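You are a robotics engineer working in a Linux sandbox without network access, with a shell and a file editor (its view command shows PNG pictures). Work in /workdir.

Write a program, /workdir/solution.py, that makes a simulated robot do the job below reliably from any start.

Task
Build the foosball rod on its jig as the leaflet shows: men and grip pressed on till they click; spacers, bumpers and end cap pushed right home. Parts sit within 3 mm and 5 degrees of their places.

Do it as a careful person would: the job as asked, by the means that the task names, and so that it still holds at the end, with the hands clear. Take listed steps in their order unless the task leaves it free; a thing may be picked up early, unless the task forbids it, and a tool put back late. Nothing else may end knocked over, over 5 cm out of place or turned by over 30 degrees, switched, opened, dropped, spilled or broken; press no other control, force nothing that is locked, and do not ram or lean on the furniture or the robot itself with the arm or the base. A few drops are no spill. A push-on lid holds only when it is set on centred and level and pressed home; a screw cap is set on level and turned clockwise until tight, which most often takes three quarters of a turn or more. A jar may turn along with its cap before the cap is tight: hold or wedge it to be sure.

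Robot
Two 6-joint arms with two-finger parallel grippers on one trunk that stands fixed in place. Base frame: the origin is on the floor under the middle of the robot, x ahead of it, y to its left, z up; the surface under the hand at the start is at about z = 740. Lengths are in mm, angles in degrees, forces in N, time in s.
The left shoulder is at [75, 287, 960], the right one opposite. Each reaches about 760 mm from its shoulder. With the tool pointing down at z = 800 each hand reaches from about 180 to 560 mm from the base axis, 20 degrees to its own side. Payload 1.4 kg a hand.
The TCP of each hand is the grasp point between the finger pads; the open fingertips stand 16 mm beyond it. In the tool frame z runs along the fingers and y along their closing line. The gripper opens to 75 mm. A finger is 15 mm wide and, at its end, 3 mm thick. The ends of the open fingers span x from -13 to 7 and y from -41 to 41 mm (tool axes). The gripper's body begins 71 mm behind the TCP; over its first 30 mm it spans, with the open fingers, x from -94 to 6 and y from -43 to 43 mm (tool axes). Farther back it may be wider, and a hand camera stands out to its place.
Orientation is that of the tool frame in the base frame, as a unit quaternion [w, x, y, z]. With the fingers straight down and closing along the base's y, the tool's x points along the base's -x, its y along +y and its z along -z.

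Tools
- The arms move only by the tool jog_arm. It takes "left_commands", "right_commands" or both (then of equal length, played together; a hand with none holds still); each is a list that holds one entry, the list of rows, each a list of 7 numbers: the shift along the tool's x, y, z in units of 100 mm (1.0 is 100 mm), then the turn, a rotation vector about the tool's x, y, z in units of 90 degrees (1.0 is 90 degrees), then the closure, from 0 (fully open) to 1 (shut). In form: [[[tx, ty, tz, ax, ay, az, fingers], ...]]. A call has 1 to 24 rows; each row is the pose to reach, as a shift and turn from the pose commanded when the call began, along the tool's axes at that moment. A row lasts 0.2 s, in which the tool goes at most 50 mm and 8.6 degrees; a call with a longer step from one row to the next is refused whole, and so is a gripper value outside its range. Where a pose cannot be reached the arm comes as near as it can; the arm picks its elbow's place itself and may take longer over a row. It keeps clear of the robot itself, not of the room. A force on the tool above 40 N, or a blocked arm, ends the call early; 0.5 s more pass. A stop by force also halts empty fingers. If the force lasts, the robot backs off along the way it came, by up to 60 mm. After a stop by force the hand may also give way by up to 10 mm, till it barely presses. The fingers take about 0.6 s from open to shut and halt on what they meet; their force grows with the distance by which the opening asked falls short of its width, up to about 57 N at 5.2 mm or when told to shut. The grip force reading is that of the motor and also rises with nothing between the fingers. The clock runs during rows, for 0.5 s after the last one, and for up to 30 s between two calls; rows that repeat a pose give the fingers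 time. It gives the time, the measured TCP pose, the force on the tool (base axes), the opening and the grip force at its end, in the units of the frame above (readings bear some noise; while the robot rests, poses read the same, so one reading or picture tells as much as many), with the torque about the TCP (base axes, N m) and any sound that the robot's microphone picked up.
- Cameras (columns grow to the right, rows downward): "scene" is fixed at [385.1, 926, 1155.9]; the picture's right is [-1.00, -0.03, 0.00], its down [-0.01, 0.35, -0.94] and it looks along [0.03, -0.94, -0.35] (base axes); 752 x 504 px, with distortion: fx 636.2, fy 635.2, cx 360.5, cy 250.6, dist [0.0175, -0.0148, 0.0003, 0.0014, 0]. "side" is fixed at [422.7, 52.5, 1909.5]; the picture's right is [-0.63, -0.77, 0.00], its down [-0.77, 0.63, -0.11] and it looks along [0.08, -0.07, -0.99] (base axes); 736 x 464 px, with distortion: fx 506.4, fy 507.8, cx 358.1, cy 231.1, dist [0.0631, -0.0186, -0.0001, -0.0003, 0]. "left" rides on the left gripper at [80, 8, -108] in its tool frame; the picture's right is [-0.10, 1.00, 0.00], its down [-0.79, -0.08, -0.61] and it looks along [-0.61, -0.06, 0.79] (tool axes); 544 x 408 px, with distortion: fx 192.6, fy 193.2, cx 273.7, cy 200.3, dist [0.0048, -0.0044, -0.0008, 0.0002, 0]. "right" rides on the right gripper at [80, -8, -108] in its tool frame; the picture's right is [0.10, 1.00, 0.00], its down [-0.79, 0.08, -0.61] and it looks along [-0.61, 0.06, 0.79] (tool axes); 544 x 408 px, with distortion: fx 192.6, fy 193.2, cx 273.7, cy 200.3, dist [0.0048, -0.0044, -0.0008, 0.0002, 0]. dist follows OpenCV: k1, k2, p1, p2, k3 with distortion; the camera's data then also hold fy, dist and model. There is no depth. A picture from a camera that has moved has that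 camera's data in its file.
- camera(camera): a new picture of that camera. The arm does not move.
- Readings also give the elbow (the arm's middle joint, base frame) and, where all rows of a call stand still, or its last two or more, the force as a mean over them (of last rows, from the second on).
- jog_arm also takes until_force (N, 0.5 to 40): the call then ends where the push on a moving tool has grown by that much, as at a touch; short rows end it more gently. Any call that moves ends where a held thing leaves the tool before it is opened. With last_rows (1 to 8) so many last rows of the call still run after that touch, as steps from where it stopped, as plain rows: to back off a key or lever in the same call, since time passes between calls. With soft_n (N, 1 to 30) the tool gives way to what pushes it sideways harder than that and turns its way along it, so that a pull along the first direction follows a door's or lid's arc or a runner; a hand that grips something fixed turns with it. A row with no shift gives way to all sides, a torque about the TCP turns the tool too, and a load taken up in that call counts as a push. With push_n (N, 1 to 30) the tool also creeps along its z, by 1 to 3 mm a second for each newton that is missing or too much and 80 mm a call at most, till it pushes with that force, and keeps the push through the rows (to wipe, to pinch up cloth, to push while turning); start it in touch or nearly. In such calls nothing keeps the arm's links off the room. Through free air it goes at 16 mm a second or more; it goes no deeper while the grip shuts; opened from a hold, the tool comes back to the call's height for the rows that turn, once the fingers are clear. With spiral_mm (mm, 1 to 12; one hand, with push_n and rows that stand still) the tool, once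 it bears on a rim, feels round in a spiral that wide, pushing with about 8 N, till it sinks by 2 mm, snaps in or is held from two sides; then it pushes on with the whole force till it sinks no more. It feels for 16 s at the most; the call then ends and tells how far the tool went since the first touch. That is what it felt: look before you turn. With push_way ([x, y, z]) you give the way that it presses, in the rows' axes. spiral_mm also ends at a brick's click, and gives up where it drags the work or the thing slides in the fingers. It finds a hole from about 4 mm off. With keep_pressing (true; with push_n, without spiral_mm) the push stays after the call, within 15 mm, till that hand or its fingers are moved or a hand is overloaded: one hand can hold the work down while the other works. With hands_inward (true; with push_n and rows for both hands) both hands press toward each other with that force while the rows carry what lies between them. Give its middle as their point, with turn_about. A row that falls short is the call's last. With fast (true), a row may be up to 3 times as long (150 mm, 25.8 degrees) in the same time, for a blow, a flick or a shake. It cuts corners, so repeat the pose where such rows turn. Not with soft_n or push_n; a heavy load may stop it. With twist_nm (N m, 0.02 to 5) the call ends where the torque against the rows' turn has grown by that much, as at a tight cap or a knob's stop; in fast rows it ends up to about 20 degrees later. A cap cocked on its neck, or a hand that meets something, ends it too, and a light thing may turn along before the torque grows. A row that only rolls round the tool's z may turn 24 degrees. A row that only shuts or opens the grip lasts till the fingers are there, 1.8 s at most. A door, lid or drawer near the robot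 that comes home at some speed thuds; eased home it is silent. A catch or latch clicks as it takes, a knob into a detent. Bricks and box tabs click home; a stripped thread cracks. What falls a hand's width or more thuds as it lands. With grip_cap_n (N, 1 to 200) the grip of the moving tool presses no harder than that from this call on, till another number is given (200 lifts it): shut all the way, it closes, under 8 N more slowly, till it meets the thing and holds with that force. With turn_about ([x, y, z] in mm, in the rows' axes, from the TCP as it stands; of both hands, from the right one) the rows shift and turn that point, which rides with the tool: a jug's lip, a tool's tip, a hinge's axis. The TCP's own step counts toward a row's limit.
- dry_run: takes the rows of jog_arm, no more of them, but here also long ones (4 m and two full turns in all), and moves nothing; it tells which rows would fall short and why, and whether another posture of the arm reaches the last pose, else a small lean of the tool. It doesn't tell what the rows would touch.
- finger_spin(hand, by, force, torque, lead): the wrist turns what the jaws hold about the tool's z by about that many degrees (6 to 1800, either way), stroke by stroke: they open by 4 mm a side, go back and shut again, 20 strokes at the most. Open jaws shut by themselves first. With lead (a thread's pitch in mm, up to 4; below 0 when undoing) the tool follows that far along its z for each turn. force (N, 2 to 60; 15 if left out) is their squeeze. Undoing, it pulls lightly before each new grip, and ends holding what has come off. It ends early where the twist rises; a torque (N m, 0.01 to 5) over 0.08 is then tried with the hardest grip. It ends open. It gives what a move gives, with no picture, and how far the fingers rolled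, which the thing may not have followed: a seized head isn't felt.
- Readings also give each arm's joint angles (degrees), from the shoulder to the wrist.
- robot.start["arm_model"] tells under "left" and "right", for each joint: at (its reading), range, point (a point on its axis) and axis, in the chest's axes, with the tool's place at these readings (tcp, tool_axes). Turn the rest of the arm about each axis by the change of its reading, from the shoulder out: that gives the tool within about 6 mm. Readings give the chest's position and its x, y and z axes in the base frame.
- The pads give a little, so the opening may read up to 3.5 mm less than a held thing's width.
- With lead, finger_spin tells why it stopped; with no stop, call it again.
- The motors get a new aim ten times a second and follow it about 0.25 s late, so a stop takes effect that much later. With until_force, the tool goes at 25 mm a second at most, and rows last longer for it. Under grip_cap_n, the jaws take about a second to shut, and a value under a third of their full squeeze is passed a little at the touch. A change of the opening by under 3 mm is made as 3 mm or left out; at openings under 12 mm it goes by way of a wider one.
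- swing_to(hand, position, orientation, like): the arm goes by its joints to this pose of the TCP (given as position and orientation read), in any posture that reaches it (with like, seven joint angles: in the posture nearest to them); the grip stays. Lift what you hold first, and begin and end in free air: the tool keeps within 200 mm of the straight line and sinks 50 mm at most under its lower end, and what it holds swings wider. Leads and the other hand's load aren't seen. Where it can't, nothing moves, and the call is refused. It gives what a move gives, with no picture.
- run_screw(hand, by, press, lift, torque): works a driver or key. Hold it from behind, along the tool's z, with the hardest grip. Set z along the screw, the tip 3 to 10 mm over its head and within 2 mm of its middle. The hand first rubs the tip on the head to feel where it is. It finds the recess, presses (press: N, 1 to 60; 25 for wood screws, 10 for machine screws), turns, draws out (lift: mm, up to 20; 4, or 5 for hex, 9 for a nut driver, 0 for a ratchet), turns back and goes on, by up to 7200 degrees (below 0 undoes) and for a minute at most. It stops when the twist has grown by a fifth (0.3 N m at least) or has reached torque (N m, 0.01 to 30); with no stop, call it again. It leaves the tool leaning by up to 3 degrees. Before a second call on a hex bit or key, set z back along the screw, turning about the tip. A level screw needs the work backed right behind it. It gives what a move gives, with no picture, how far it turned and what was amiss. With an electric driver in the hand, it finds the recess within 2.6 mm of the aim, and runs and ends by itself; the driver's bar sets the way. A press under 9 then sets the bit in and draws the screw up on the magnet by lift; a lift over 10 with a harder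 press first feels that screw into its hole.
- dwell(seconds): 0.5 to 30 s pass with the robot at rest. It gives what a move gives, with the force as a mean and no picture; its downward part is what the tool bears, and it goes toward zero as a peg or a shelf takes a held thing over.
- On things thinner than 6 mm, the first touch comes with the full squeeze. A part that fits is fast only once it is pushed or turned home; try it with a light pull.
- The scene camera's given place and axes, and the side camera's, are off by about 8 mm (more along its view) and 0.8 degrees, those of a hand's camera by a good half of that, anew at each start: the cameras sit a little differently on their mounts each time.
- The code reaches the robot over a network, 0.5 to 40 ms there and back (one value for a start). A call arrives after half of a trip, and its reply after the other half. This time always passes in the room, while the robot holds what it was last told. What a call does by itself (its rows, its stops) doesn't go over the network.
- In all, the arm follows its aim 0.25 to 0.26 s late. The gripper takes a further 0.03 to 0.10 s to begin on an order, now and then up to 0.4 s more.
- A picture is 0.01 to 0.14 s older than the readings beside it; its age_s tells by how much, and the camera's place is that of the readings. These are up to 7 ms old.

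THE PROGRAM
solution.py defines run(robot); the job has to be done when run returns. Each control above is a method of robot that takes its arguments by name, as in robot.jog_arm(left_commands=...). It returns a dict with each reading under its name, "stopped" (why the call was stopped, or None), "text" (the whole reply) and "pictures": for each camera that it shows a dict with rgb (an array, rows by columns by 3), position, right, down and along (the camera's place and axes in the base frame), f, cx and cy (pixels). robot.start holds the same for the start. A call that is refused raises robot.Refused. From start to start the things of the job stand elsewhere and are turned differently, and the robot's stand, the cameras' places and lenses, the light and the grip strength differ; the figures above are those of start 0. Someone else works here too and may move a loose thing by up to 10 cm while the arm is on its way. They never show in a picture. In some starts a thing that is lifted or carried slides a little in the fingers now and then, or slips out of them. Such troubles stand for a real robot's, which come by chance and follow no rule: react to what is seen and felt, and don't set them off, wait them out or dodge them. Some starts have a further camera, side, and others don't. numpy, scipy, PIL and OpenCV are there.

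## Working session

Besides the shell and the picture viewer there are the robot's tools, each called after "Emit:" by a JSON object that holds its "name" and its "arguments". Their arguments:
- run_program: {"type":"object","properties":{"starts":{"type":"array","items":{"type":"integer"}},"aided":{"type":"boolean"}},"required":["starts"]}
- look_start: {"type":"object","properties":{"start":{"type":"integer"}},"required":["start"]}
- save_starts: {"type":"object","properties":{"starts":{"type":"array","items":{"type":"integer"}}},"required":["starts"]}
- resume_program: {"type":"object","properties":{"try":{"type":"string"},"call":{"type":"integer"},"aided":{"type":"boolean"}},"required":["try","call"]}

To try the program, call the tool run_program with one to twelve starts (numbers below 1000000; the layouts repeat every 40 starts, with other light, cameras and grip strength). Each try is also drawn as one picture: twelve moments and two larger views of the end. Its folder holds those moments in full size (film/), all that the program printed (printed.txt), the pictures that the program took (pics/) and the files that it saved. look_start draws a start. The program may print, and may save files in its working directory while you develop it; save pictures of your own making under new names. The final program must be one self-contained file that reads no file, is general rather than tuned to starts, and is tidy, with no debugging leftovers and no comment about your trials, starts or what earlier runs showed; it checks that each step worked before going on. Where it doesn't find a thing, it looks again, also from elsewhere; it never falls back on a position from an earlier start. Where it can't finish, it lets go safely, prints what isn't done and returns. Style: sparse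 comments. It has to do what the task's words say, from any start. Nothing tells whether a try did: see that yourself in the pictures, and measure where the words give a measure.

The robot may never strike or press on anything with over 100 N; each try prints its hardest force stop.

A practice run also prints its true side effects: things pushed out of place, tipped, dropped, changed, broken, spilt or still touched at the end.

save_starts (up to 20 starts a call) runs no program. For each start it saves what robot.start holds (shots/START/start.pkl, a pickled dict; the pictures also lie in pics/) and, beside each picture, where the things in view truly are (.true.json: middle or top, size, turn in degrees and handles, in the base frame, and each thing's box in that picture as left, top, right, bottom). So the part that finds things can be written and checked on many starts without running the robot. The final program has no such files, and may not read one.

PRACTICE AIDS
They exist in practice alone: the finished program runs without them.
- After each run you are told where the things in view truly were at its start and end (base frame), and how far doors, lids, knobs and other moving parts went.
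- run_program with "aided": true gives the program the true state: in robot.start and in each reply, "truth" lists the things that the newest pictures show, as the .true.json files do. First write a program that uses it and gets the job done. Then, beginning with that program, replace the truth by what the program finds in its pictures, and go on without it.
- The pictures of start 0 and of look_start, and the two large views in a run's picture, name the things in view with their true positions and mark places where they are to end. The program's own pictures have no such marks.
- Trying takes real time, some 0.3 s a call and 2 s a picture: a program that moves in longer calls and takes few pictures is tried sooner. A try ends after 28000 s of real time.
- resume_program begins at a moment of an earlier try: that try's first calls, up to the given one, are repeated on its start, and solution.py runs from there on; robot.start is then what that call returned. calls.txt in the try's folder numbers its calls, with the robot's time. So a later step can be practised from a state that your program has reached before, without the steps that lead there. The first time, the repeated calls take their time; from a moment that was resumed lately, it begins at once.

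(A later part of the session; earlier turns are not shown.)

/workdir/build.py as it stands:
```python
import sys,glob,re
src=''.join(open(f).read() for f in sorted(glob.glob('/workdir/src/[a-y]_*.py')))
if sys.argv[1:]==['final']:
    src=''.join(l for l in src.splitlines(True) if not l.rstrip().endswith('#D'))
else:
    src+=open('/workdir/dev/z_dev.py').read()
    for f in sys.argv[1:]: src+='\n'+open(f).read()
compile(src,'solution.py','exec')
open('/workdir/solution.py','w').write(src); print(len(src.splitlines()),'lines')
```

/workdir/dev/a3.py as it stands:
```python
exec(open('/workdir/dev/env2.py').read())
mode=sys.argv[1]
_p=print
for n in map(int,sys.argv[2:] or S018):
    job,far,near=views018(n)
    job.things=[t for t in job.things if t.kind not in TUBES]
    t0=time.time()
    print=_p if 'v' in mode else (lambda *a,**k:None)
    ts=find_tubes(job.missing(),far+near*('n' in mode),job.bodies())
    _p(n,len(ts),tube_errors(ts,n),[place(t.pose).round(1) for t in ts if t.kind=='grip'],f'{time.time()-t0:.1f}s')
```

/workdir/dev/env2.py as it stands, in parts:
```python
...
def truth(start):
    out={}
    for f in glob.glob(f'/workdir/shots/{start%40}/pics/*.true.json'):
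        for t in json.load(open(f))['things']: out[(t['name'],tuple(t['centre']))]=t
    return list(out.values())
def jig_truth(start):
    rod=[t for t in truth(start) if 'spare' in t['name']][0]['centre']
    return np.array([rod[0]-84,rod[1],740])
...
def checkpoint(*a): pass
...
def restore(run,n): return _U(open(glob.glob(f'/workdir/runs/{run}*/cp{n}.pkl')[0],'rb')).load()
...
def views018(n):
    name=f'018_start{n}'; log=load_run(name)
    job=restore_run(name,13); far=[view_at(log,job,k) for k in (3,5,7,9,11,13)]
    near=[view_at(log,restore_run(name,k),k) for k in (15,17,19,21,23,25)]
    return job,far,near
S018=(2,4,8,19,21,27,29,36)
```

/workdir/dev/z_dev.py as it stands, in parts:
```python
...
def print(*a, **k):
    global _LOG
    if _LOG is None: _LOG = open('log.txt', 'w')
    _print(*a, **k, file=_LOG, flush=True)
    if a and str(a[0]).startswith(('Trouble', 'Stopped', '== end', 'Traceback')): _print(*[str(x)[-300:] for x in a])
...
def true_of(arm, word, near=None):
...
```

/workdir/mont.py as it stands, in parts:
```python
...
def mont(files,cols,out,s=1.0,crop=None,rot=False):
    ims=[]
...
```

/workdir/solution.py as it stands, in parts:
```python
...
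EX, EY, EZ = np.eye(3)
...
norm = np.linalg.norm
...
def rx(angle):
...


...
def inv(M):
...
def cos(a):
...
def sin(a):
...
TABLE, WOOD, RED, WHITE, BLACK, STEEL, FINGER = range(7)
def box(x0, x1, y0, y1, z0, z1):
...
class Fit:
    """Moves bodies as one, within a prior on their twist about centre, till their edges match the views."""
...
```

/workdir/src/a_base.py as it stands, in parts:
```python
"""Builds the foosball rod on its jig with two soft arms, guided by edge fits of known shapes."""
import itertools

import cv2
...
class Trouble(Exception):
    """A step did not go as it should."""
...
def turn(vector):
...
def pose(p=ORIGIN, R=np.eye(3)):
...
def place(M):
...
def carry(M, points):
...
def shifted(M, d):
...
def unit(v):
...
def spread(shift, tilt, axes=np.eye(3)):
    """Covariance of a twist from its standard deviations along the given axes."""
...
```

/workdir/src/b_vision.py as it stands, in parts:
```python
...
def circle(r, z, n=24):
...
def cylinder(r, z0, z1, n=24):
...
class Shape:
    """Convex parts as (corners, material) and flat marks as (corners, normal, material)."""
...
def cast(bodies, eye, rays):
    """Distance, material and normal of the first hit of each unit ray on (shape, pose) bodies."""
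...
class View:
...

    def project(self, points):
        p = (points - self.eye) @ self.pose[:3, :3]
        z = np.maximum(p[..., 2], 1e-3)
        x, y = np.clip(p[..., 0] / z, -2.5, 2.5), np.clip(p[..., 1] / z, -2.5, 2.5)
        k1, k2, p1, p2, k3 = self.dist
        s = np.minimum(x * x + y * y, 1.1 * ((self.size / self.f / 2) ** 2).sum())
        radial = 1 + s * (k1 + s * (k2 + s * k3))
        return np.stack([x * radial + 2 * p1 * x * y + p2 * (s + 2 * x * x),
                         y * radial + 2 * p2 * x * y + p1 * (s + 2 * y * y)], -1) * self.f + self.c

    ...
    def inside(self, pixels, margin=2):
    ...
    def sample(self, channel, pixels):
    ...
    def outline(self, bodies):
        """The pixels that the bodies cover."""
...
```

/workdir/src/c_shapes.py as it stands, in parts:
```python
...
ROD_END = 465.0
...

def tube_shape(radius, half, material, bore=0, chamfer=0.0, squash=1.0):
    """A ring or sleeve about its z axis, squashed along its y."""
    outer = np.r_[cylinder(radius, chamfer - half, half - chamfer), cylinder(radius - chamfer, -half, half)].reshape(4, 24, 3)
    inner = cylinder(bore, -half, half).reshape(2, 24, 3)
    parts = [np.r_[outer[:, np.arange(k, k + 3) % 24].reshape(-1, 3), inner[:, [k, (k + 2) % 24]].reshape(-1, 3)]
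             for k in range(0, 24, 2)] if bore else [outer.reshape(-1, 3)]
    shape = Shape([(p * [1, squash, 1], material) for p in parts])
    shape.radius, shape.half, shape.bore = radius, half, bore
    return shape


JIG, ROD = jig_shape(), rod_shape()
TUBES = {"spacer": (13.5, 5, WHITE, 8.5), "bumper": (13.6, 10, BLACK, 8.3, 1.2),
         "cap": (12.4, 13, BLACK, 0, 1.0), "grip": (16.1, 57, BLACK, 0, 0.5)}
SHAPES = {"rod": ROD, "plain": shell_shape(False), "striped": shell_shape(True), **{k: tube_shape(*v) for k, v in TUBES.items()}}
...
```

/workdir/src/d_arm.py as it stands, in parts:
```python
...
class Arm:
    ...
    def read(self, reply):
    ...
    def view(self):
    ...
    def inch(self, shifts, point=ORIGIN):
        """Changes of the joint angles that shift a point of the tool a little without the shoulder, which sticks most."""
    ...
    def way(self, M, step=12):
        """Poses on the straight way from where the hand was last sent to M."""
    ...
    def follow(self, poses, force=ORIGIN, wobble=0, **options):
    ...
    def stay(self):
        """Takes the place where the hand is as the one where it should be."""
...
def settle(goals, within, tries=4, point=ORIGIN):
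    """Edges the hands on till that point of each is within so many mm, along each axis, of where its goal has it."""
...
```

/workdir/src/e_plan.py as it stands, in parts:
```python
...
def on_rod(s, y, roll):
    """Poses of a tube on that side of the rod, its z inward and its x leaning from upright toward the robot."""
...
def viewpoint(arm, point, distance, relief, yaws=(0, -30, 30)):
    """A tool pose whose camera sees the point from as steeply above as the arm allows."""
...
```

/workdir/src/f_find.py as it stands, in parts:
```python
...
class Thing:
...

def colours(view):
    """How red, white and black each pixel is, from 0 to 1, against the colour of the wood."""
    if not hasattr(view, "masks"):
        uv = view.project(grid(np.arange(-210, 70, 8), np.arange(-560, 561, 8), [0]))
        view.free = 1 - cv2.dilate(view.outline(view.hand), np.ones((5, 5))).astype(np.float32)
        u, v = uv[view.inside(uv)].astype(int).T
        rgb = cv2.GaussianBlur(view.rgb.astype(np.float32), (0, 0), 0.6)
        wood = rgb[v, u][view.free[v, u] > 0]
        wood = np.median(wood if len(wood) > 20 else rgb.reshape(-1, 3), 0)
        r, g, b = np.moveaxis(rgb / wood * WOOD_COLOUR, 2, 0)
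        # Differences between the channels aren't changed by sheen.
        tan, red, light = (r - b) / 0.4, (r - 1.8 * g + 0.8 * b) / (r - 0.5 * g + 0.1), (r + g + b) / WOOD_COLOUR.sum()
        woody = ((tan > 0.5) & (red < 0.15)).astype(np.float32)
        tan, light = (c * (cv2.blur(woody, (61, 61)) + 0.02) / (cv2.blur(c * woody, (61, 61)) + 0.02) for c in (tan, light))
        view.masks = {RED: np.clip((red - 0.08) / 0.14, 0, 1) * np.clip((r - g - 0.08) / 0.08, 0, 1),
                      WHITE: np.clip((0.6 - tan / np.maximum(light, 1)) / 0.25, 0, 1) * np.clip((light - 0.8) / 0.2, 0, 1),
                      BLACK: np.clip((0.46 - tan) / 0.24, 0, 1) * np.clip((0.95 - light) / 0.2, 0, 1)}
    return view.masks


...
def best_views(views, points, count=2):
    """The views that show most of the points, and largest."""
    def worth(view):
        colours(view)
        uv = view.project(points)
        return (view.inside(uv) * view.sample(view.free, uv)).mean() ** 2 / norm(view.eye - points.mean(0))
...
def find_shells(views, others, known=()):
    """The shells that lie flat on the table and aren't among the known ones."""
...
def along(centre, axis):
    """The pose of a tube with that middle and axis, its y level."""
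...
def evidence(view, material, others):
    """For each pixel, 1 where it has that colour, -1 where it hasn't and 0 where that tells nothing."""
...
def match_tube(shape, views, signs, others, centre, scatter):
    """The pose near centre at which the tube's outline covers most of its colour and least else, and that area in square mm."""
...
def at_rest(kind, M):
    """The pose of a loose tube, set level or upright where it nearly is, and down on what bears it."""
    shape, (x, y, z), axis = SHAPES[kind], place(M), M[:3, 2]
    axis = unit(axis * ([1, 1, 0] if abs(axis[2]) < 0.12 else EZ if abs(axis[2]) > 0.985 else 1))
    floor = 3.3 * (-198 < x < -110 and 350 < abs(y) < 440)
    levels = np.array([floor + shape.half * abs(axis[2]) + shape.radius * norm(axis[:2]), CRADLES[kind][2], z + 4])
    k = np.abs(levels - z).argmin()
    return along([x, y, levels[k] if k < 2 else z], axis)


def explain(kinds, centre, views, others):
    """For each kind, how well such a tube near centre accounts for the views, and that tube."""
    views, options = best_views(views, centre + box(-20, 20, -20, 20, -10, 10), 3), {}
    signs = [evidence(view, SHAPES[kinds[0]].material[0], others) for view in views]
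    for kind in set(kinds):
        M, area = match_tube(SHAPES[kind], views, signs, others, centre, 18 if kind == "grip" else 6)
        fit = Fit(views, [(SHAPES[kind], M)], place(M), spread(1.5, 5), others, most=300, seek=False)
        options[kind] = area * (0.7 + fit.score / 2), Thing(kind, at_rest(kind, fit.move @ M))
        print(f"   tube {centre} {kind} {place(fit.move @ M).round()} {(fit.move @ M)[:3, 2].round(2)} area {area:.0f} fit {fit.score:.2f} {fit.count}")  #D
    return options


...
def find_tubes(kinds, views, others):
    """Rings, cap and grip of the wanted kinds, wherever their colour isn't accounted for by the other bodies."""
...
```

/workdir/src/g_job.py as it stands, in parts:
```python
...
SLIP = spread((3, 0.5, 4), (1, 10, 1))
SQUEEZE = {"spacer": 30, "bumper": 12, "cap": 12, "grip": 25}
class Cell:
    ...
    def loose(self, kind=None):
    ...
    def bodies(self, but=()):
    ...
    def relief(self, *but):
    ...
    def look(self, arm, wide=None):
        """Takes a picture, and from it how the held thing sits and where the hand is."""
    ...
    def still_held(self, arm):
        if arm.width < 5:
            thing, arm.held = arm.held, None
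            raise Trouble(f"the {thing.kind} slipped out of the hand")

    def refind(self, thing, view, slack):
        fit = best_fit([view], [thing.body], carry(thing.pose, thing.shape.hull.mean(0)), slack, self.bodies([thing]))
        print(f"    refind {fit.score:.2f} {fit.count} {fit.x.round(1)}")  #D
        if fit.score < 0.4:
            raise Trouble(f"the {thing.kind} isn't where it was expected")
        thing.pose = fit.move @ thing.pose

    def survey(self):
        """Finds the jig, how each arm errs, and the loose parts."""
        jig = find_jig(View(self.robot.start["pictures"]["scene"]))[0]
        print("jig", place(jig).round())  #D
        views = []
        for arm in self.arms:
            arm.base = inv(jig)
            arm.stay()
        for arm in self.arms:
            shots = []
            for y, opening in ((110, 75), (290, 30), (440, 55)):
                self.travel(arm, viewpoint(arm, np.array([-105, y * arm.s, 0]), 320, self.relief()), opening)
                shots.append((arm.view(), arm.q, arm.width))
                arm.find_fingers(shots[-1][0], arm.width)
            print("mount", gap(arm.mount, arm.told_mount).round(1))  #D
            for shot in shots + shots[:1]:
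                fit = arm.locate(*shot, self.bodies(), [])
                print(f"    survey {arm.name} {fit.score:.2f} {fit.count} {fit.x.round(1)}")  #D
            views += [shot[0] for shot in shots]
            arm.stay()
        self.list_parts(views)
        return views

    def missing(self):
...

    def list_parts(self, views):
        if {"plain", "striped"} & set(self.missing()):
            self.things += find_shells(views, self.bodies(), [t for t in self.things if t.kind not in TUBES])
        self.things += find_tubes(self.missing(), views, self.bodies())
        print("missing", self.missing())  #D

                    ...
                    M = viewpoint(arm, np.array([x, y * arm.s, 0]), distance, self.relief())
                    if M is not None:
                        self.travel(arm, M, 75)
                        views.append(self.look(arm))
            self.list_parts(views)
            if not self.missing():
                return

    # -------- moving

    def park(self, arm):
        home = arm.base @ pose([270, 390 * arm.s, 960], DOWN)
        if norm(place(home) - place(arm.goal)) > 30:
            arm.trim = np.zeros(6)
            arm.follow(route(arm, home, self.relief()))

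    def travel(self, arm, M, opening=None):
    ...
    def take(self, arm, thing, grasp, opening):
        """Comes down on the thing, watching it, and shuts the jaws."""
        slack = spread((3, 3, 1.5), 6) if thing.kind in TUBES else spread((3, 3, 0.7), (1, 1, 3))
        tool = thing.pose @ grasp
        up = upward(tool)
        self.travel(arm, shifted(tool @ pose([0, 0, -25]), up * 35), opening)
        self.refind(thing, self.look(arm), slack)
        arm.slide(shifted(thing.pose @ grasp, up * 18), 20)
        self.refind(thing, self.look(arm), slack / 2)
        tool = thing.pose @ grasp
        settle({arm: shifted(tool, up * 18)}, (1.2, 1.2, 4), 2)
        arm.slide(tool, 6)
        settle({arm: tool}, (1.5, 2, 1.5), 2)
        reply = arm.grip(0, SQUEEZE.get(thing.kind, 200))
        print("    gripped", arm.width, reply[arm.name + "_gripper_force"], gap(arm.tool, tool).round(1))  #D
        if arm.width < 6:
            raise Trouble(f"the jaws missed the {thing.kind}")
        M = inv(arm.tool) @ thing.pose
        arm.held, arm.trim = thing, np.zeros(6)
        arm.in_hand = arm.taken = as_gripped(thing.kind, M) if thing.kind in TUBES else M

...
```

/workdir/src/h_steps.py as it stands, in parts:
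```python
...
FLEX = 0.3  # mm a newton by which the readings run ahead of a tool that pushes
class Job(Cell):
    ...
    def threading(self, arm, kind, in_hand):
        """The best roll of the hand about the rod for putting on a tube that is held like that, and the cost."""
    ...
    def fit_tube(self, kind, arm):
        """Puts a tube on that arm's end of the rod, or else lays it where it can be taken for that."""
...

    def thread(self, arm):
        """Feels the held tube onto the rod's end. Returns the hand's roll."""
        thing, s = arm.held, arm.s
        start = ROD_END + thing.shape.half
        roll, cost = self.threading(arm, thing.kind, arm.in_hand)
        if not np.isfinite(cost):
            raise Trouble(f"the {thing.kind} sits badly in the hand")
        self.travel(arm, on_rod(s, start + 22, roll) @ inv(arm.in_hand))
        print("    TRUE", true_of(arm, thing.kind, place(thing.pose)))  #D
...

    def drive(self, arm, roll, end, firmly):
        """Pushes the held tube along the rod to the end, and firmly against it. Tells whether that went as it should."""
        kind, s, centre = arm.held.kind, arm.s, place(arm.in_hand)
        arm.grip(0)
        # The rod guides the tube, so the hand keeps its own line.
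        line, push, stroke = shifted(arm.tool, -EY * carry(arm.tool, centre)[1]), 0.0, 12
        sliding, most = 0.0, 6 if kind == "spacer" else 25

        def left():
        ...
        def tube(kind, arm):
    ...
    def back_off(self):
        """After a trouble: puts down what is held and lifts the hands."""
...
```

```bash
cd /workdir; python3 - <<'E'
p='src/b_vision.py'; s=open(p).read()
s=s.replace('''    def project(self, points):''','''    @functools.cached_property
    def free(self):
        """1 at the pixels that the hand doesn't hide."""
        return 1 - cv2.dilate(self.outline(self.hand), np.ones((5, 5))).astype(np.float32)

    def project(self, points):''')
open(p,'w').write(s)
p='src/a_base.py'; s=open(p).read()
s=s.replace("import itertools\n","import functools\nimport itertools\n")
open(p,'w').write(s)
p='src/f_find.py'; s=open(p).read()
s=s.replace('''        view.free = 1 - cv2.dilate(view.outline(view.hand), np.ones((5, 5))).astype(np.float32)
''','')
s=s.replace('''        colours(view)
        uv = view.project(points)''','''        uv = view.project(points)''')
open(p,'w').write(s)
E
python3 dev/a3.py nv 19 21 | grep -v 'spacer\|grip'; python3 dev/a3.py n;  python3 dev/a3.py f
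```

```text
Traceback (most recent call last):
  File "/workdir/dev/a3.py", line 9, in <module>
    ts=find_tubes(job.missing(),far+near*('n' in mode),job.bodies())
  File "/workdir/src/f_find.py", line 234, in find_tubes
    blobs += [blob] * (max(worth for worth, _ in blob.values()) > 15 * size + 40)
             ~~~~~~~^~~~~~~~~~~~~~~~~~~~~~~~~~~~~~~~~~~~~~~~~~~~~~~~~~~~~~~~~~~~~
TypeError: can't multiply sequence by non-int of type 'numpy.bool'
Traceback (most recent call last):
  File "/workdir/dev/a3.py", line 9, in <module>
    ts=find_tubes(job.missing(),far+near*('n' in mode),job.bodies())
  File "/workdir/src/f_find.py", line 234, in find_tubes
    blobs += [blob] * (max(worth for worth, _ in blob.values()) > 15 * size + 40)
             ~~~~~~~^~~~~~~~~~~~~~~~~~~~~~~~~~~~~~~~~~~~~~~~~~~~~~~~~~~~~~~~~~~~~
TypeError: can't multiply sequence by non-int of type 'numpy.bool'
Traceback (most recent call last):
  File "/workdir/dev/a3.py", line 9, in <module>
    ts=find_tubes(job.missing(),far+near*('n' in mode),job.bodies())
  File "/workdir/src/f_find.py", line 234, in find_tubes
    blobs += [blob] * (max(worth for worth, _ in blob.values()) > 15 * size + 40)
             ~~~~~~~^~~~~~~~~~~~~~~~~~~~~~~~~~~~~~~~~~~~~~~~~~~~~~~~~~~~~~~~~~~~~
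TypeError: can't multiply sequence by non-int of type 'numpy.bool'
```

```bash
cd /workdir; python3 - <<'E'
p='src/f_find.py'; s=open(p).read()
s=s.replace('''            blobs += [blob] * (max(worth for worth, _ in blob.values()) > 15 * size + 40)
''','''            if max(worth for worth, _ in blob.values()) > 22 * size:
                blobs.append(blob)
''')
open(p,'w').write(s)
E
python3 dev/a3.py nv 19 21 | grep -v 'spacer\|grip'; python3 dev/a3.py n;  python3 dev/a3.py f
```

```text
   tube [-184.  420.   26.] cap [-185.  422.   25.] [-0.02 -0.07  1.  ] area 486 fit 0.36 158
   tube [-184.  420.   26.] bumper [-185.  420.   30.] [ 0.01 -1.    0.01] area 605 fit 0.60 316
   tube [-160.  384.   12.] cap [-161.  384.   17.] [-0.12  0.99  0.01] area 609 fit 0.65 165
   tube [-160.  384.   12.] bumper [-161.  384.   18.] [-0.98 -0.16 -0.1 ] area 627 fit 0.51 259
   tube [-188. -392.   12.] cap [-187. -387.   15.] [ 0.12  0.18 -0.98] area 504 fit 0.24 142
   tube [-188. -392.   12.] bumper [-185. -388.   18.] [ 0.02 -0.22  0.98] area 663 fit 0.28 272
19 6 s[ 0. -0. -0.] 90/90 s[-0.  0. -0.] 90/90 b[-0.  0.  0.] 90/90 c[-1. -0. -0.] 90/90 b[-0.  0. -1.] 13/13 [array([-120.4, -394.6,   30.6])] 2.6s
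   tube [-124.  396.   26.] cap [-127.  395.   30.] [0.6  0.02 0.8 ] area 764 fit 0.33 164
   tube [-124.  396.   26.] bumper [-125.  395.   31.] [-0.53 -0.01 -0.85] area 770 fit 0.41 209
   tube [-148.  396.   12.] cap [-144.  397.   19.] [-0.99  0.03  0.16] area 417 fit 0.43 101
   tube [-148.  396.   12.] bumper [-145.  397.   18.] [ 0.03 -1.    0.  ] area 455 fit 0.70 220
   tube [-184. -384.   26.] cap [-180. -388.   18.] [ 0.26 -0.66  0.71] area 557 fit 0.43 151
   tube [-184. -384.   26.] bumper [-179. -389.   21.] [-0.26  0.62 -0.74] area 710 fit 0.46 226
   tube [-124.9  394.7   29. ] cap [-121.  395.   28.] [-0.  1.  0.] area 589 fit 0.59 144
   tube [-124.9  394.7   29. ] bumper [-123.  395.   32.] [-0.78 -0.02 -0.63] area 634 fit 0.48 213
   tube [-145.32  396.8    16.9 ] cap [-145.  397.   19.] [0.99 0.01 0.17] area 461 fit 0.49 109
   tube [-145.32  396.8    16.9 ] bumper [-145.  397.   18.] [ 0.03 -1.    0.  ] area 491 fit 0.69 176
   tube [-122.95  394.69   29.  ] cap [-121.  395.   28.] [-0.    1.    0.01] area 595 fit 0.60 140
   tube [-122.95  394.69   29.  ] bumper [-123.  395.   32.] [-0.78 -0.02 -0.62] area 637 fit 0.48 212
   tube [-145.35  396.85   16.9 ] cap [-145.  398.   18.] [0.99 0.02 0.17] area 462 fit 0.50 112
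   tube [-145.35  396.85   16.9 ] bumper [-145.  397.   18.] [ 0.03 -1.    0.  ] area 494 fit 0.69 176
21 6 s[-0. -0. -0.] 90/90 s[-0.  0. -0.] 90/90 c[-0. -0.  0.] 90/90 b[-0.  1. -1.] 90/90 b[-0. -0. -1.] 42/43 [array([-120.7, -394.5,   30.6])] 3.3s
2 6 s[-1. -1. -0.] 90/90 s[-0. -0. -1.] 0/0 c[-0. -0.  0.] 90/90 b[ 0.  0. -1.] 90/90 b[-0.  0. -1.] 90/90 [array([-120.4, -394.8,   30.6])] 3.5s
4 6 s[ 0. -1. -0.] 90/90 s[-0. -0. -0.] 90/90 c[-0. -0.  0.] 90/90 b[ 0.  1. -1.] 82/80 b[-0. -0. -1.] 32/37 [array([-120.1, -394.4,   30.6])] 2.3s
8 6 s[ 0. -1. -0.] 90/90 s[-0.  0. -1.] 0/0 c[ 0. -0.  0.] 90/90 b[-1.  0. -1.] 90/90 b[ 0.  1. -0.] 90/90 [array([-120.6, -394.3,   30.6])] 3.3s
19 6 s[ 0. -0. -0.] 90/90 s[-0.  0. -0.] 90/90 b[-0.  0.  0.] 90/90 c[-1. -0. -0.] 90/90 b[-0.  0. -1.] 13/13 [array([-120.4, -394.6,   30.6])] 2.3s
21 6 s[-0. -0. -0.] 90/90 s[-0.  0. -0.] 90/90 c[-0. -0.  0.] 90/90 b[-0.  1. -1.] 90/90 b[-0. -0. -1.] 42/43 [array([-120.7, -394.5,   30.6])] 3.3s
27 6 s[-0. -0. -0.] 90/90 s[ 0. -0. -0.] 90/90 c[-0.  0. -0.] 90/90 b[ 2.  1. -0.] 90/90 b[ 0.  2. -3.] 27/13 [array([-120.6, -394.4,   30.6])] 2.3s
29 6 s[-0. -0. -0.] 90/90 s[-0.  0. -0.] 90/90 b[-0. -0.  1.] 76/76 b[-0.  0.  0.] 90/90 c[ 0. -1.  0.] 90/90 [array([-120.8, -394.5,   30.6])] 2.3s
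36 6 s[ 0.  1. -1.] 90/90 s[-0. -0. -0.] 50/47 b[-0.  0.  0.] 90/90 b[-0.  0.  0.] 90/90 c[-0. -1.  0.] 90/90 [array([-120.8, -394.6,   30.6])] 2.2s
2 6 s[-1. -2.  4.] 90/90 s[-0.  0. -1.] 0/0 c[1. 0. 0.] 26/90 b[ 0.  1. -1.] 90/90 b[ 2.  0. -1.] 90/90 [array([-120.3, -395.8,   30.6])] 2.7s
4 6 s[ 0.  0. -0.] 90/90 s[-0. -1. -0.] 90/90 c[0. 0. 0.] 90/90 b[-0. -0.  0.] 46/37 b[ 1.  0. -1.] 90/80 [array([-120.2, -395.1,   30.6])] 1.6s
8 6 s[-0. -1.  5.] 90/90 s[-1.  1. -1.] 0/0 c[1. 2. 0.] 22/90 b[-1.  0. -1.] 90/90 b[-1.  1. -0.] 90/90 [array([-120.4, -395. ,   30.6])] 2.5s
19 6 s[-0. -1. -0.] 90/90 s[-0. -1. -0.] 90/90 b[0. 1. 0.] 90/90 c[-0.  0. -1.] 21/90 b[-0. -0.  3.] 38/13 [array([-120.3, -394.6,   30.6])] 2.4s
21 6 s[ 0.  0. -0.] 90/90 s[ 0. -0. -0.] 90/90 c[ 0. -0.  0.] 90/90 b[-0.  0. -1.] 44/43 b[-0.  1. -1.] 90/90 [array([-120.7, -394.3,   30.6])] 2.7s
27 6 s[-0. -1. -0.] 90/90 s[ 0. -0. -0.] 90/90 c[ 0. -0. -1.] 68/90 b[ 1.  2. -0.] 90/90 b[-1.  4.  1.] 25/13 [array([-121. , -394.9,   30.6])] 1.7s
29 6 s[-0. -0. -0.] 90/90 s[-0.  0. -0.] 90/90 b[-0. -0.  1.] 72/76 b[-0.  0.  0.] 90/90 c[1. 1. 0.] 28/90 [array([-121. , -394.5,   30.6])] 1.7s
36 6 s[-0.  0. -1.] 42/47 s[-1. -0.  4.] 90/90 b[0. 0. 0.] 90/90 b[-0.  1.  0.] 79/90 c[ 0. -0.  0.] 90/90 [array([-121.4, -394.1,   30.6])] 1.6s
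```

```bash
cd /workdir; cat > dev/a4.py <<'E'
exec(open('/workdir/dev/env2.py').read())
ims=[]
for n in S018:
    job,far,near=views018(n)
    c=np.array([u for u in truth(n) if 'cap' in u['name']][0]['centre'])-jig_truth(n)
    for v,c in [(v,c) for v in (far[0],far[1],near[0],near[2])]+[(near[3],np.array([-121,-445,30])),(near[5],np.array([-121,-345,30]))]:
        u,w=v.project(c).astype(int)
        im=np.pad(v.rgb,((30,30),(30,30),(0,0)))[w+6:w+54,u+6:u+54,::-1].astype(float)
        im=np.clip(im/np.percentile(im,12)*55,0,255).astype(np.uint8)
        ims.append(cv2.resize(im,None,fx=3,fy=3,interpolation=cv2.INTER_CUBIC))
mont(ims,12,'/workdir/v/a.png',1)
E
python3 dev/a4.py
```

```text
(no output)
```

View /workdir/v/a.png

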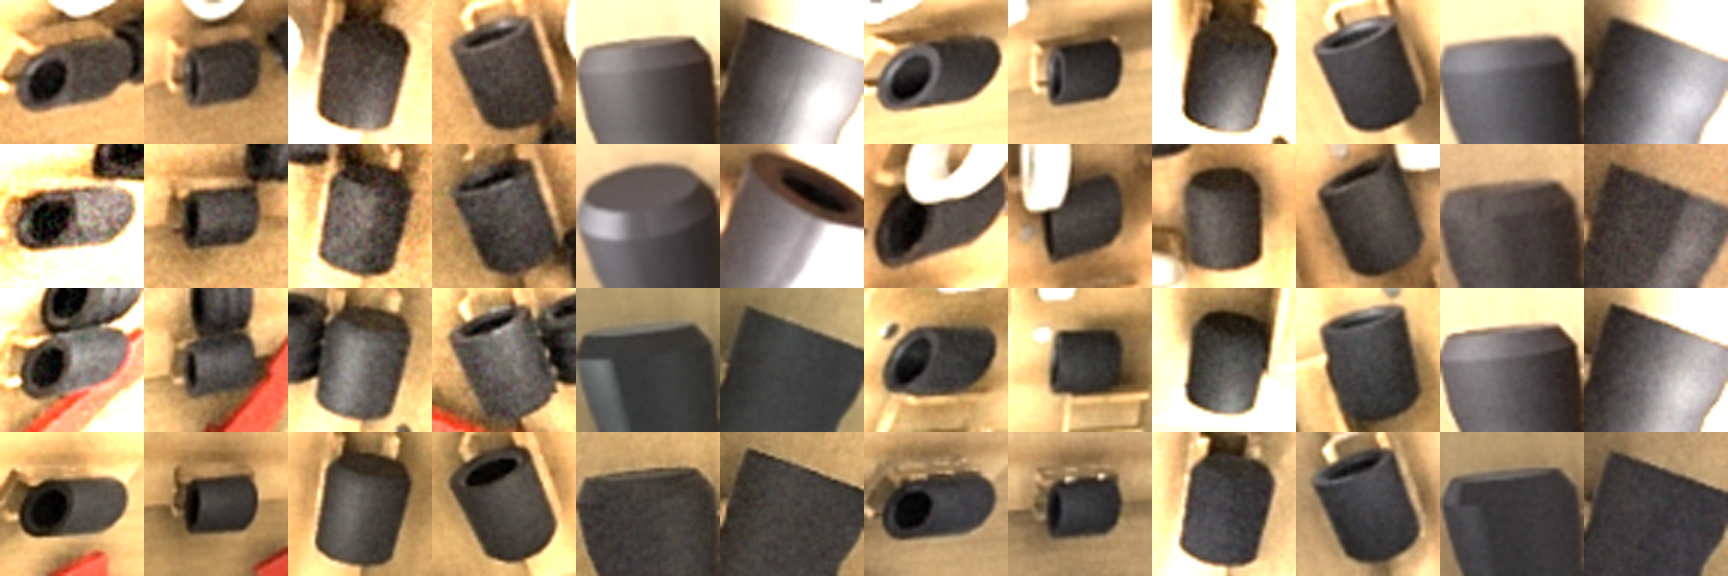

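```bash
cd /workdir; cat dev/x6.py; cat dev/pr.sh; cat dev/pp.py; grep -n 'checkpoint\|^spacer\|^bumper\|^cap\|^grip\|left at' runs/017_start24/log.txt | cut -c1-150 | head -50; head -5 runs/017_start24/calls.txt | cut -c1-200; wc -l runs/017_start24/calls.txt
```

```text
AIDED, JIG_AT = True, np.array([545,20,740])
def experiment(robot):
    old=restore('/workdir/runs/010_start24/cp370.pkl'); robot.n=370
    job=old
    for t in job.things+[job.rod]:
        t.shape=SHAPES[t.kind]
    job.rod.fitted=True; job.rod.pose=ROD_SEAT
    for a in job.arms: a.taken=None; a.stay()
    st=job.steps()[3:]; job.steps=lambda: st
    globals()['checkpoint_']=checkpoint
    def cp(j,_=None):
        del j.steps; checkpoint_(j); j.steps=lambda: st
    globals()['checkpoint']=cp
    job.build()
#!/bin/bash
# usage: pr.sh run [extra filter]
sed -e 's/\[pic [0-9]*\] *//g' -e 's/array(//g' -e 's/  */ /g' runs/$1*/log.txt | grep -v "look \|travel\|settle\|survey\|^ shell\|^ *$" | grep -v "${2:-XXXX}" | cut -c1-170
import sys
exec(open('/workdir/dev/env2.py').read())
# usage: pp.py run offset crop scale calls...
run_,off=sys.argv[1],int(sys.argv[2]); x0,y0,x1,y1=map(int,sys.argv[3].split(',')); s=float(sys.argv[4])
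log=load_log(run_); ims=[]
for n in map(int,sys.argv[5:]):
    name,kw,r=log[n-off]; im=r['pictures'][kw['camera']]['rgb'][y0:y1,x0:x1,::-1].astype(float)
    im=cv2.resize((255*(im/255)**0.6).astype(np.uint8),None,fx=s,fy=s,interpolation=cv2.INTER_CUBIC)
    cv2.putText(im,str(n),(3,14),0,0.5,(0,255,255),1); ims.append(im)
mont(ims,max(1,min(len(ims),int(1500//ims[0].shape[1]))),'/workdir/v/a.png')
1 5.5 s jog_arm
2 7.5 s jog_arm
3 7.5 s camera
4 10.7 s jog_arm
5 10.8 s camera
987 runs/017_start24/calls.txtgrep: runs/017_start24/log.txt: No such file or directory
```

```bash
cd /workdir; grep -n 'checkpoint\|^spacer\|^bumper\|^cap\|^grip\|left at' runs/017_start24/printed.txt | cut -c1-150 | head -50; ls runs/017_start24/*.pkl
```

```text
1:== checkpoint 370 t=0 cpu=1
2:spacer at [-186.  365.   31.] [ 0.04  1.   -0.01] left grasp 156 cost 0.8
38:    left at [ -0.2 262.3  47.3] True
39:== checkpoint 417 t=491.2 cpu=2
40:spacer at [-185. -365.   30.] [-0.03  1.    0.  ] right grasp 11 cost 0.8
138:== checkpoint 512 t=595.1 cpu=9
139:spacer at [-185. -366.   29.] [ 0.08 -1.    0.04] right grasp 61 cost 0.8
197:    left at [  -0.4 -459.1   47.3] True
198:== checkpoint 577 t=659.6 cpu=12
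218:    left at [   0.  -260.1   47.4] True
219:== checkpoint 609 t=687.8 cpu=13
220:bumper at [-120.  394.   27.] [ 0.9  -0.04  0.43] left grasp 156 cost 0.8
329:== checkpoint 723 t=818.6 cpu=22
330:bumper at [-185.  429.   29.] [0.01 1.   0.02] left grasp 155 cost 0.8
368:    left at [ -0.8 275.6  47. ] True
369:== checkpoint 777 t=869.6 cpu=24
370:bumper at [-185. -419.   27.] [0.   1.   0.06] right grasp 11 cost 0.8
416:    left at [  -0.3 -466.8   47.3] True
417:== checkpoint 832 t=922.1 cpu=26
438:    left at [  -0.1 -464.    47.4] True
439:== checkpoint 869 t=951.0 cpu=26
460:    left at [   0.2 -461.3   47.3] True
461:== checkpoint 904 t=978.6 cpu=27
484:    left at [  -0.1 -274.9   47.3] True
485:== checkpoint 943 t=1012.8 cpu=28
537:== checkpoint 987 t=1079.7 cpu=35
runs/017_start24/cp370.pkl
runs/017_start24/cp417.pkl
runs/017_start24/cp512.pkl
runs/017_start24/cp577.pkl
runs/017_start24/cp609.pkl
runs/017_start24/cp723.pkl
runs/017_start24/cp777.pkl
runs/017_start24/cp832.pkl
runs/017_start24/cp869.pkl
runs/017_start24/cp904.pkl
runs/017_start24/cp943.pkl
runs/017_start24/cp987.pkl
runs/017_start24/log.pkl
```

```bash
cd /workdir; python3 - <<'E'
p='src/c_shapes.py'; s=open(p).read()
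old=s[s.index("def tube_shape"):s.index("JIG, ROD = ")]
new='''def tube_shape(radius, half, material, bore=0, back=0.0, front=0.0, squash=1.0):
    """A ring or sleeve with its mouth toward z, chamfered at the back and the front and squashed along its y."""
    outer = np.array([circle(radius - back, -half), circle(radius, back - half), circle(radius, half - front), circle(radius - front, half)])
    inner = cylinder(bore, -half, half).reshape(2, 24, 3)
    parts = [np.r_[outer[:, np.arange(k, k + 3) % 24].reshape(-1, 3), inner[:, [k, (k + 2) % 24]].reshape(-1, 3)]
             for k in range(0, 24, 2)] if bore else [outer.reshape(-1, 3)]
    shape = Shape([(p * [1, squash, 1], material) for p in parts])
    shape.radius, shape.half, shape.bore = radius, half, bore
    return shape


'''
s=s.replace(old,new)
s=s.replace('''"bumper": (13.6, 10, BLACK, 8.3, 1.2),
         "cap": (12.4, 13, BLACK, 0, 1.0), "grip": (16.1, 57, BLACK, 0, 0.5)}''','''"bumper": (13.6, 10, BLACK, 8.3, 1.2, 1.2),
         "cap": (12.4, 13, BLACK, 0, 2.2), "grip": (16.1, 57, BLACK, 0, 3.5)}''')
open(p,'w').write(s)

p='src/f_find.py'; s=open(p).read()
s=s.replace('''def explain(kinds, centre, views, others):
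    """For each kind, how well such a tube near centre accounts for the views, and that tube."""
    views, options = best_views(views, centre + box(-20, 20, -20, 20, -10, 10), 3), {}
    signs = [evidence(view, SHAPES[kinds[0]].material[0], others) for view in views]
    for kind in set(kinds):
        M, area = match_tube(SHAPES[kind], views, signs, others, centre, 18 if kind == "grip" else 6)
        fit = Fit(views, [(SHAPES[kind], M)], place(M), spread(1.5, 5), others, most=300, seek=False)
''','''def mouth_first(shape, M, views, others):
    """The pose of a cap or grip, turned so that its z leaves the end that shows a dark bore."""
    vote = -0.01 * np.sign(M[1, 3]) * M[1, 2]
    for end in (1, -1):
        total, weight = 0, 0.1
        for view in views:
            bore, rim = (carry(M, circle(r, end * shape.half, 12)) for r in (4.5, shape.radius / 2 + 4))
            facing, far = end * unit(view.eye - bore.mean(0)) @ M[:3, 2], norm(bore - view.eye, axis=1)
            if (facing > 0.2 and view.inside(view.project(rim)).all()
                    and (cast([*others, *view.hand], view.eye, unit(bore - view.eye))[0] > far).all()):
                dark, light = (np.median(view.sample(view.light, view.project(points))) + 3 for points in (bore, rim))
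                w = (facing * 300 / far[0]) ** 2
                total, weight = total + w * np.clip(0.85 - dark / light, -0.15, 0.3), weight + w
        vote += end * total / weight
        print(f"      end {end * M[:3, 2].round(1)} {total / weight:.2f} {weight:.1f}")  #D
    return M if vote > 0 else M @ rx(180)


def explain(kinds, centre, views, others):
    """For each kind, how well such a tube near centre accounts for the views, and that tube."""
    best, options = best_views(views, centre + box(-20, 20, -20, 20, -10, 10), 3), {}
    signs = [evidence(view, SHAPES[kinds[0]].material[0], others) for view in best]
    for kind in set(kinds):
        shape = SHAPES[kind]
        M, area = match_tube(shape, best, signs, others, centre, 18 if kind == "grip" else 6)
        if not shape.bore:
            M = mouth_first(shape, M, views, others)
        fit = Fit(best, [(shape, M)], place(M), spread(1.5, 5), others, most=300, seek=False)
''')
open(p,'w').write(s)
E
python3 dev/a3.py nv 2 8 19 27| grep -B2 ' grip\| cap.*area [56].. fit 0.[67]' | grep -v 'bumper\|--'; python3 dev/a3.py n
```

```text
      end [ 0.  -1.  -0.1] 0.00 0.1
      end [-0.   1.   0.1] 0.24 0.5
   tube [-124. -392.   26.] grip [-120. -395.   30.] [-0.01  1.    0.02] area 3043 fit 0.58 409
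      end [ 0.1  1.  -0. ] 0.07 0.3
      end [-0.1 -1.   0. ] 0.16 0.7
   tube [-120.  396.   26.] cap [-121.  395.   28.] [-0.   -1.    0.01] area 545 fit 0.65 131
      end [ 0. -1. -0.] 0.11 0.6
      end [-0.  1.  0.] 0.06 0.4
   tube [-121.02  395.25   28.2 ] cap [-121.  395.   28.] [ 0.   -1.    0.01] area 529 fit 0.66 129
      end [-0.  1.  0.] 0.07 0.4
      end [ 0. -1. -0.] 0.14 0.6
   tube [-121.    395.26   28.2 ] cap [-121.  395.   28.] [ 0.   -1.    0.01] area 530 fit 0.66 129
      end [-0.1 -1.  -0. ] -0.04 0.5
      end [0.1 1.  0. ] 0.23 0.4
   tube [-124. -436.   44.] grip [-120. -395.   31.] [0.   1.   0.02] area 1654 fit 0.61 335
      end [0. 1. 0.] 0.08 0.3
      end [-0. -1. -0.] 0.20 0.6
   tube [-120.  396.   26.] cap [-121.  395.   28.] [ 0.   -1.   -0.01] area 591 fit 0.66 130
      end [-0.  1. -0.] 0.09 0.3
      end [ 0. -1.  0.] 0.22 0.6
   tube [-120.88  394.94   28.2 ] cap [-121.  395.   28.] [ 0.01 -1.   -0.01] area 578 fit 0.67 137
      end [-0.  1. -0.] 0.09 0.3
      end [ 0. -1.  0.] 0.22 0.6
   tube [-120.88  394.94   28.2 ] cap [-121.  395.   28.] [ 0.01 -1.   -0.01] area 578 fit 0.66 138
      end [ 0. -1. -0.] 0.00 0.1
      end [-0.  1.  0.] 0.22 0.4
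   tube [-120. -368.   26.] grip [-121. -395.   31.] [-0.  1.  0.] area 3198 fit 0.55 390
      end [-0.1  1.  -0. ] 0.17 0.4
      end [ 0.1 -1.   0. ] 0.23 0.4
   tube [-160.  384.   12.] cap [-161.  384.   16.] [ 0.12 -0.99 -0.01] area 609 fit 0.67 139
      end [ 0. -1. -0.] 0.00 0.1
      end [-0.  1.  0.] 0.24 0.5
   tube [-120. -380.   26.] grip [-121. -395.   31.] [ 0.01  1.   -0.02] area 3283 fit 0.71 337
      end [-0.1 -1.   0.1] 0.16 0.7
      end [ 0.1  1.  -0.1] 0.13 0.2
   tube [-144.  380.   12.] cap [-144.  382.   16.] [-0.07 -1.   -0.  ] area 620 fit 0.66 141
2 6 s[-1. -1. -0.] 90/90 s[-0. -0. -1.] 0/0 c[-0.  0.  0.] 90/90 b[ 0.  0. -1.] 90/90 b[-0.  0. -1.] 90/90 [array([-120.2, -394.7,   30.6])] 3.4s
4 6 s[ 0. -1. -0.] 90/90 s[-0. -0. -0.] 90/90 c[-0.  0.  0.] 90/90 b[ 0.  1. -1.] 82/80 b[-0. -0. -1.] 32/37 [array([-120.1, -394.7,   30.6])] 2.4s
8 6 s[ 0. -1. -0.] 90/90 s[-0.  0. -1.] 0/0 c[ 0. -0.  0.] 90/90 b[-1.  0. -1.] 90/90 b[ 0.  1. -0.] 90/90 [array([-120.3, -394.8,   30.6])] 3.4s
19 6 s[ 0. -0. -0.] 90/90 s[-0.  0. -0.] 90/90 b[-0.  0.  0.] 90/90 c[-1.  0. -0.] 90/90 b[-0.  0. -1.] 13/13 [array([-120.8, -394.9,   30.6])] 2.2s
21 6 s[-0. -0. -0.] 90/90 s[-0.  0. -0.] 90/90 c[-0.  0.  0.] 90/90 b[-0.  1. -1.] 90/90 b[-0. -0. -1.] 42/43 [array([-120.7, -394.8,   30.6])] 3.3s
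27 6 s[-0. -0. -0.] 90/90 s[ 0. -0. -0.] 90/90 c[-0.  0. -0.] 90/90 b[ 2.  1. -0.] 90/90 b[ 0.  2. -3.] 27/13 [array([-120.8, -394.9,   30.6])] 2.3s
29 6 s[-0. -0. -0.] 90/90 s[-0.  0. -0.] 90/90 b[-0. -0.  1.] 76/76 b[-0.  0.  0.] 90/90 c[ 0. -0.  0.] 90/90 [array([-121. , -394.9,   30.6])] 2.3s
36 6 s[ 0.  1. -1.] 90/90 s[-0. -0. -0.] 50/47 b[-0.  0.  0.] 90/90 b[-0.  0.  0.] 90/90 c[0. 0. 0.] 90/90 [array([-121. , -394.9,   30.6])] 2.2s
```

```bash
cd /workdir; python3 - <<'E'
p='src/f_find.py'; s=open(p).read()
s=s.replace('''dark, light = (np.median(view.sample(view.light, view.project(points))) + 3 for points in (bore, rim))''','''dark, light = (np.percentile(view.sample(view.light, view.project(points)), 30) + 3 for points in (bore, rim))''')
s=s.replace("np.clip(0.85 - dark / light, -0.15, 0.3)","np.clip(0.87 - dark / light, -0.15, 0.3)")
s=s.replace("vote = -0.01 * np.sign","vote = -0.03 * np.sign")
open(p,'w').write(s)
E
python3 dev/a3.py nv | grep -B2 ' grip\| cap.*area [56].. fit 0.[67]' | grep -v 'bumper\|--' | sed 's/tube.*\] \(cap\|grip\).*/\1|/' | tr -d '\n' | tr '|' '\n' | tr -s ' '
```

```text
 end [ 0. -1. -0.1] 0.00 0.1 end [-0. 1. 0.1] 0.24 0.5 grip
 end [ 0.1 1. -0. ] -0.02 0.3 end [-0.1 -1. 0. ] 0.15 0.7 cap
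 end [ 0. -1. -0.] 0.13 0.6 end [-0. 1. 0.] -0.03 0.4 cap
 end [-0. 1. 0.] -0.01 0.4 end [ 0. -1. -0.] 0.14 0.6 cap
 end [-0. 1. 0.] 0.20 0.3 end [ 0. -1. -0.] 0.00 0.1 grip
 end [-0. -1. -0.] 0.10 0.6 end [0. 1. 0.] -0.05 0.3 cap
 end [-0.1 -1. -0. ] -0.09 0.5 end [0.1 1. 0. ] 0.11 0.4 grip
 end [0. 1. 0.] 0.09 0.3 end [-0. -1. -0.] 0.15 0.6 cap
 end [-0. 1. -0.] 0.03 0.3 end [ 0. -1. 0.] 0.22 0.6 cap
 end [-0. 1. -0.] 0.03 0.3 end [ 0. -1. 0.] 0.22 0.6 cap
 end [ 0. -1. -0.] 0.00 0.1 end [-0. 1. 0.] 0.22 0.4 grip
 end [-0.1 1. -0. ] 0.09 0.4 end [ 0.1 -1. 0. ] 0.23 0.4 cap
 end [ 0. -1. -0.] 0.00 0.1 end [-0. 1. 0.] 0.24 0.5 grip
 end [ 0. 1. -0.1] 0.00 0.1 end [-0. -1. 0.1] 0.27 0.9 cap
 end [-0. -1. 0.] 0.25 0.6 end [ 0. 1. -0.] 0.00 0.3 cap
 end [ 0. -1. -0.] 0.00 0.1 end [-0. 1. 0.] 0.24 0.5 grip
 end [-0.1 -1. 0.1] 0.16 0.7 end [ 0.1 1. -0.1] 0.01 0.2 cap
 end [-0. -1. -0.] 0.00 0.1 end [0. 1. 0.] 0.22 0.4 grip
 end [-0. -1. 0.1] 0.26 1.1 end [ 0. 1. -0.1] -0.05 0.2 cap
 end [ 0. -1. -0.] 0.00 0.1 end [-0. 1. 0.] 0.22 0.4 grip
 end [ 0. -1. -0.] 0.23 0.6 end [-0. 1. 0.] -0.05 0.3 cap
```

```bash
cd /workdir; python3 - <<'E'
p='src/g_job.py'; s=open(p).read()
old=s[s.index("    def list_parts"):s.index("    # -------- moving")]
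new='''    def views_of(self, arm, point, distance, yaws=(0, -30, 30)):
        """A picture of that place, or none if the camera can't get there."""
        M = viewpoint(arm, np.array(point, float), distance, self.relief(), yaws)
        if M is None:
            return []
        self.travel(arm, M, 75)
        return [self.look(arm)]

    def list_parts(self, views):
        """Keeps the loose things that the views show in their places and finds the rest, the tubes from near by."""
        for thing in self.loose():
            best = best_views(views, carry(thing.pose, thing.shape.hull))
            fit = Fit(best, [thing.body], place(thing.pose), spread(1, 1), self.bodies([thing]), most=200, seek=False)
            if fit.score < 0.35:
                print(f"   gone {thing.kind} {place(thing.pose).round()} {fit.score:.2f}")  #D
                self.things.remove(thing)
        if {"plain", "striped"} & set(self.missing()):
            self.things += find_shells(views, self.bodies(), [t for t in self.things if t.kind not in TUBES])
        spots = np.array([place(t.pose) for t in find_tubes(self.missing(), views, self.bodies())])
        while len(spots):
            near = norm(spots - spots[0], axis=1) < 105
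            point, spots = spots[near].mean(0), spots[~near]
            for yaw in (-80, 0, 80):
                views += self.views_of(self.arms[int(point[1] < 0)], point, 190, np.array([1, 0.6]) * yaw * np.sign(point[1]))
        self.things += find_tubes(self.missing(), views, self.bodies())
        print("missing", self.missing())  #D

    def take_stock(self):
        """Looks over the loose parts anew, and from more places while some are missing."""
        views = []
        for x, distance, ys in ((-105, 320, (110, 290, 440)), (20, 260, (80, 260, 430)), (-150, 220, (70, 230, 390, 520))):
            for arm, y in itertools.product(self.arms, ys):
                views += self.views_of(arm, (x, y * arm.s, 0), distance)
            self.list_parts(views)
            if not self.missing():
                return

'''
s=s.replace(old,new)
s=s.replace('''            thing, arm.held = arm.held, None
            raise Trouble(f"the {thing.kind} slipped out of the hand")
''','''            thing, arm.held = arm.held, None
            self.lose(thing, "slipped out of the hand")

    def lose(self, thing, why):
        self.things.remove(thing)
        raise Trouble(f"the {thing.kind} {why}")
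''')
s=s.replace('''            raise Trouble(f"the {thing.kind} isn't where it was expected")
        thing.pose = fit.move @ thing.pose
''','''            self.lose(thing, "isn't where it was expected")
        thing.pose = fit.move @ thing.pose
        if thing.kind in TUBES and thing.pose[2, 3] < 38:
            thing.pose = at_rest(thing.kind, thing.pose)
''')
s=s.replace('''            raise Trouble(f"the jaws missed the {thing.kind}")''','''            self.lose(thing, "wasn't between the jaws")''')
s=s.replace('''        self.list_parts(views)
        return views
''','''        self.list_parts(views)
''')
s=s.replace("slack = spread((3, 3, 1.5), 6) if","slack = spread((3, 3, 1), 6) if")
open(p,'w').write(s)

p='src/f_find.py'; s=open(p).read()
s=s.replace('''    return along([x, y, levels[k] if k < 2 else z], axis)
''','''    a = np.cross(M[:3, 2], axis)
    return pose([x, y, levels[k] if k < 2 else z], turn(np.degrees(a)) @ M[:3, :3])
''')
open(p,'w').write(s)

p='src/h_steps.py'; s=open(p).read()
old=s[s.index("    def thread(self"):s.index("    def drive(self")]
new='''    def line_up(self, arm, goal):
        """Brings the held tube's mouth to where it is at the goal. Returns the tool's pose for that, and the mouth in the hand."""
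        thing, front = arm.held, EZ * arm.held.shape.half
        for _ in range(3):
            settle({arm: goal @ inv(arm.in_hand)}, (0.7, 1.5, 0.7), 3, carry(arm.in_hand, front))
            self.look(arm)
            miss = carry(thing.pose, front) - carry(goal, front)
            print("    before", miss.round(1), thing.pose[:3, 2].round(2))  #D
            if norm(miss[::2]) < 0.9:
                break
        return goal @ inv(arm.in_hand), carry(arm.in_hand, front)

    def thread(self, arm):
        """Feels the held tube onto the rod's end. Returns the hand's roll."""
        thing, s = arm.held, arm.s
        start = ROD_END + thing.shape.half
        for attempt, (rise, aside) in enumerate(((0, 0), (2.2, 0), (-2.2, 0), (0, 0), (0, 2), (0, -2))):
            if attempt % 3 == 0:
                roll, cost = self.threading(arm, thing.kind, arm.in_hand)
                if not np.isfinite(cost):
                    raise Trouble(f"the {thing.kind} sits badly in the hand")
                # The rod's end alone doesn't tell its distance, so the hand first sights the jig.
                self.travel(arm, shifted(on_rod(s, start - 170, roll), EZ * 55) @ inv(arm.in_hand))
                self.look(arm, SLIP)
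                self.travel(arm, on_rod(s, start + 22, roll) @ inv(arm.in_hand))
            self.look(arm, SLIP)
            before = on_rod(s, start + 5, roll) @ pose([rise, aside, 0])
            tool, mouth = self.line_up(arm, before)
            print("    TRUE", place(thing.pose), true_of(arm, thing.kind, place(thing.pose)))  #D
            t = np.arange(24)
            radius = np.clip((t - 3) / 12, 0, 1) * np.clip((23 - t) / 2, 0, 1)
            wobble = np.c_[3 * sin(t * 60) * radius, 2 * cos(t * 48) * radius, np.minimum(2.5 * t + 2.5, 14)] @ before[:3, :3].T
            arm.follow([tool] * 24, wobble=arm.inch(wobble, mouth))
            for force in (0, 2, 4) if thing.kind == "spacer" else (0, 3, 5, 7, 9, 11, 13, 16, 19, 22):
                if force:
                    arm.follow([tool] * 4, -s * EY * force, arm.inch(wobble[-1] + wobble[11:15] * [0.5, 0, 0.5], mouth))
                self.still_held(arm)
                depth = ROD_END - s * carry(arm.tool, mouth)[1] - FLEX * max(s * arm.force[1], 0)
                print("    enter", force, round(depth, 1), arm.force, arm.width, true_of(arm, thing.kind, place(thing.pose)))  #D
                if depth > 8:
                    arm.stay()
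                    return roll
                if force == 7 and depth > 2.7:
                    arm.follow([tool], -s * EY * force, arm.inch(wobble[-1], mouth), grip_cap_n=30)
                elif force == 7:
                    break
            arm.follow([tool, *arm.way(shifted(tool, s * EY * 10), 5)], grip_cap_n=SQUEEZE[thing.kind])
        raise Trouble(f"the {thing.kind} doesn't go on the rod")

'''
s=s.replace(old,new)
open(p,'w').write(s)
E
cat > dev/x8.py <<'E'
AIDED, JIG_AT = True, np.array([545,20,740])
def experiment(robot):
    class Any(_U):
        def find_class(self,m,n):
            if n=='<lambda>': return None
            return super().find_class(m,n)
    job=restore('/workdir/runs/017_start24/cp609.pkl'); robot.n=609
    job.things=[t for t in job.things if t.fitted]
    job.things.append(Thing('striped',pose([-400,0,0])))
    job.missing_=job.missing
    job.take_stock()
    left,right=job.arms
    for kind,arm in (('bumper',left),('bumper',right),('cap',left),('grip',right)):
        job.__dict__.pop('missing_',None)
        checkpoint(job)
        try: job.fit_tube(kind,arm)
        except Trouble as t: print('Trouble',t); job.back_off()
E
python3 build.py dev/x8.py
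```

```text
1900 lines
```

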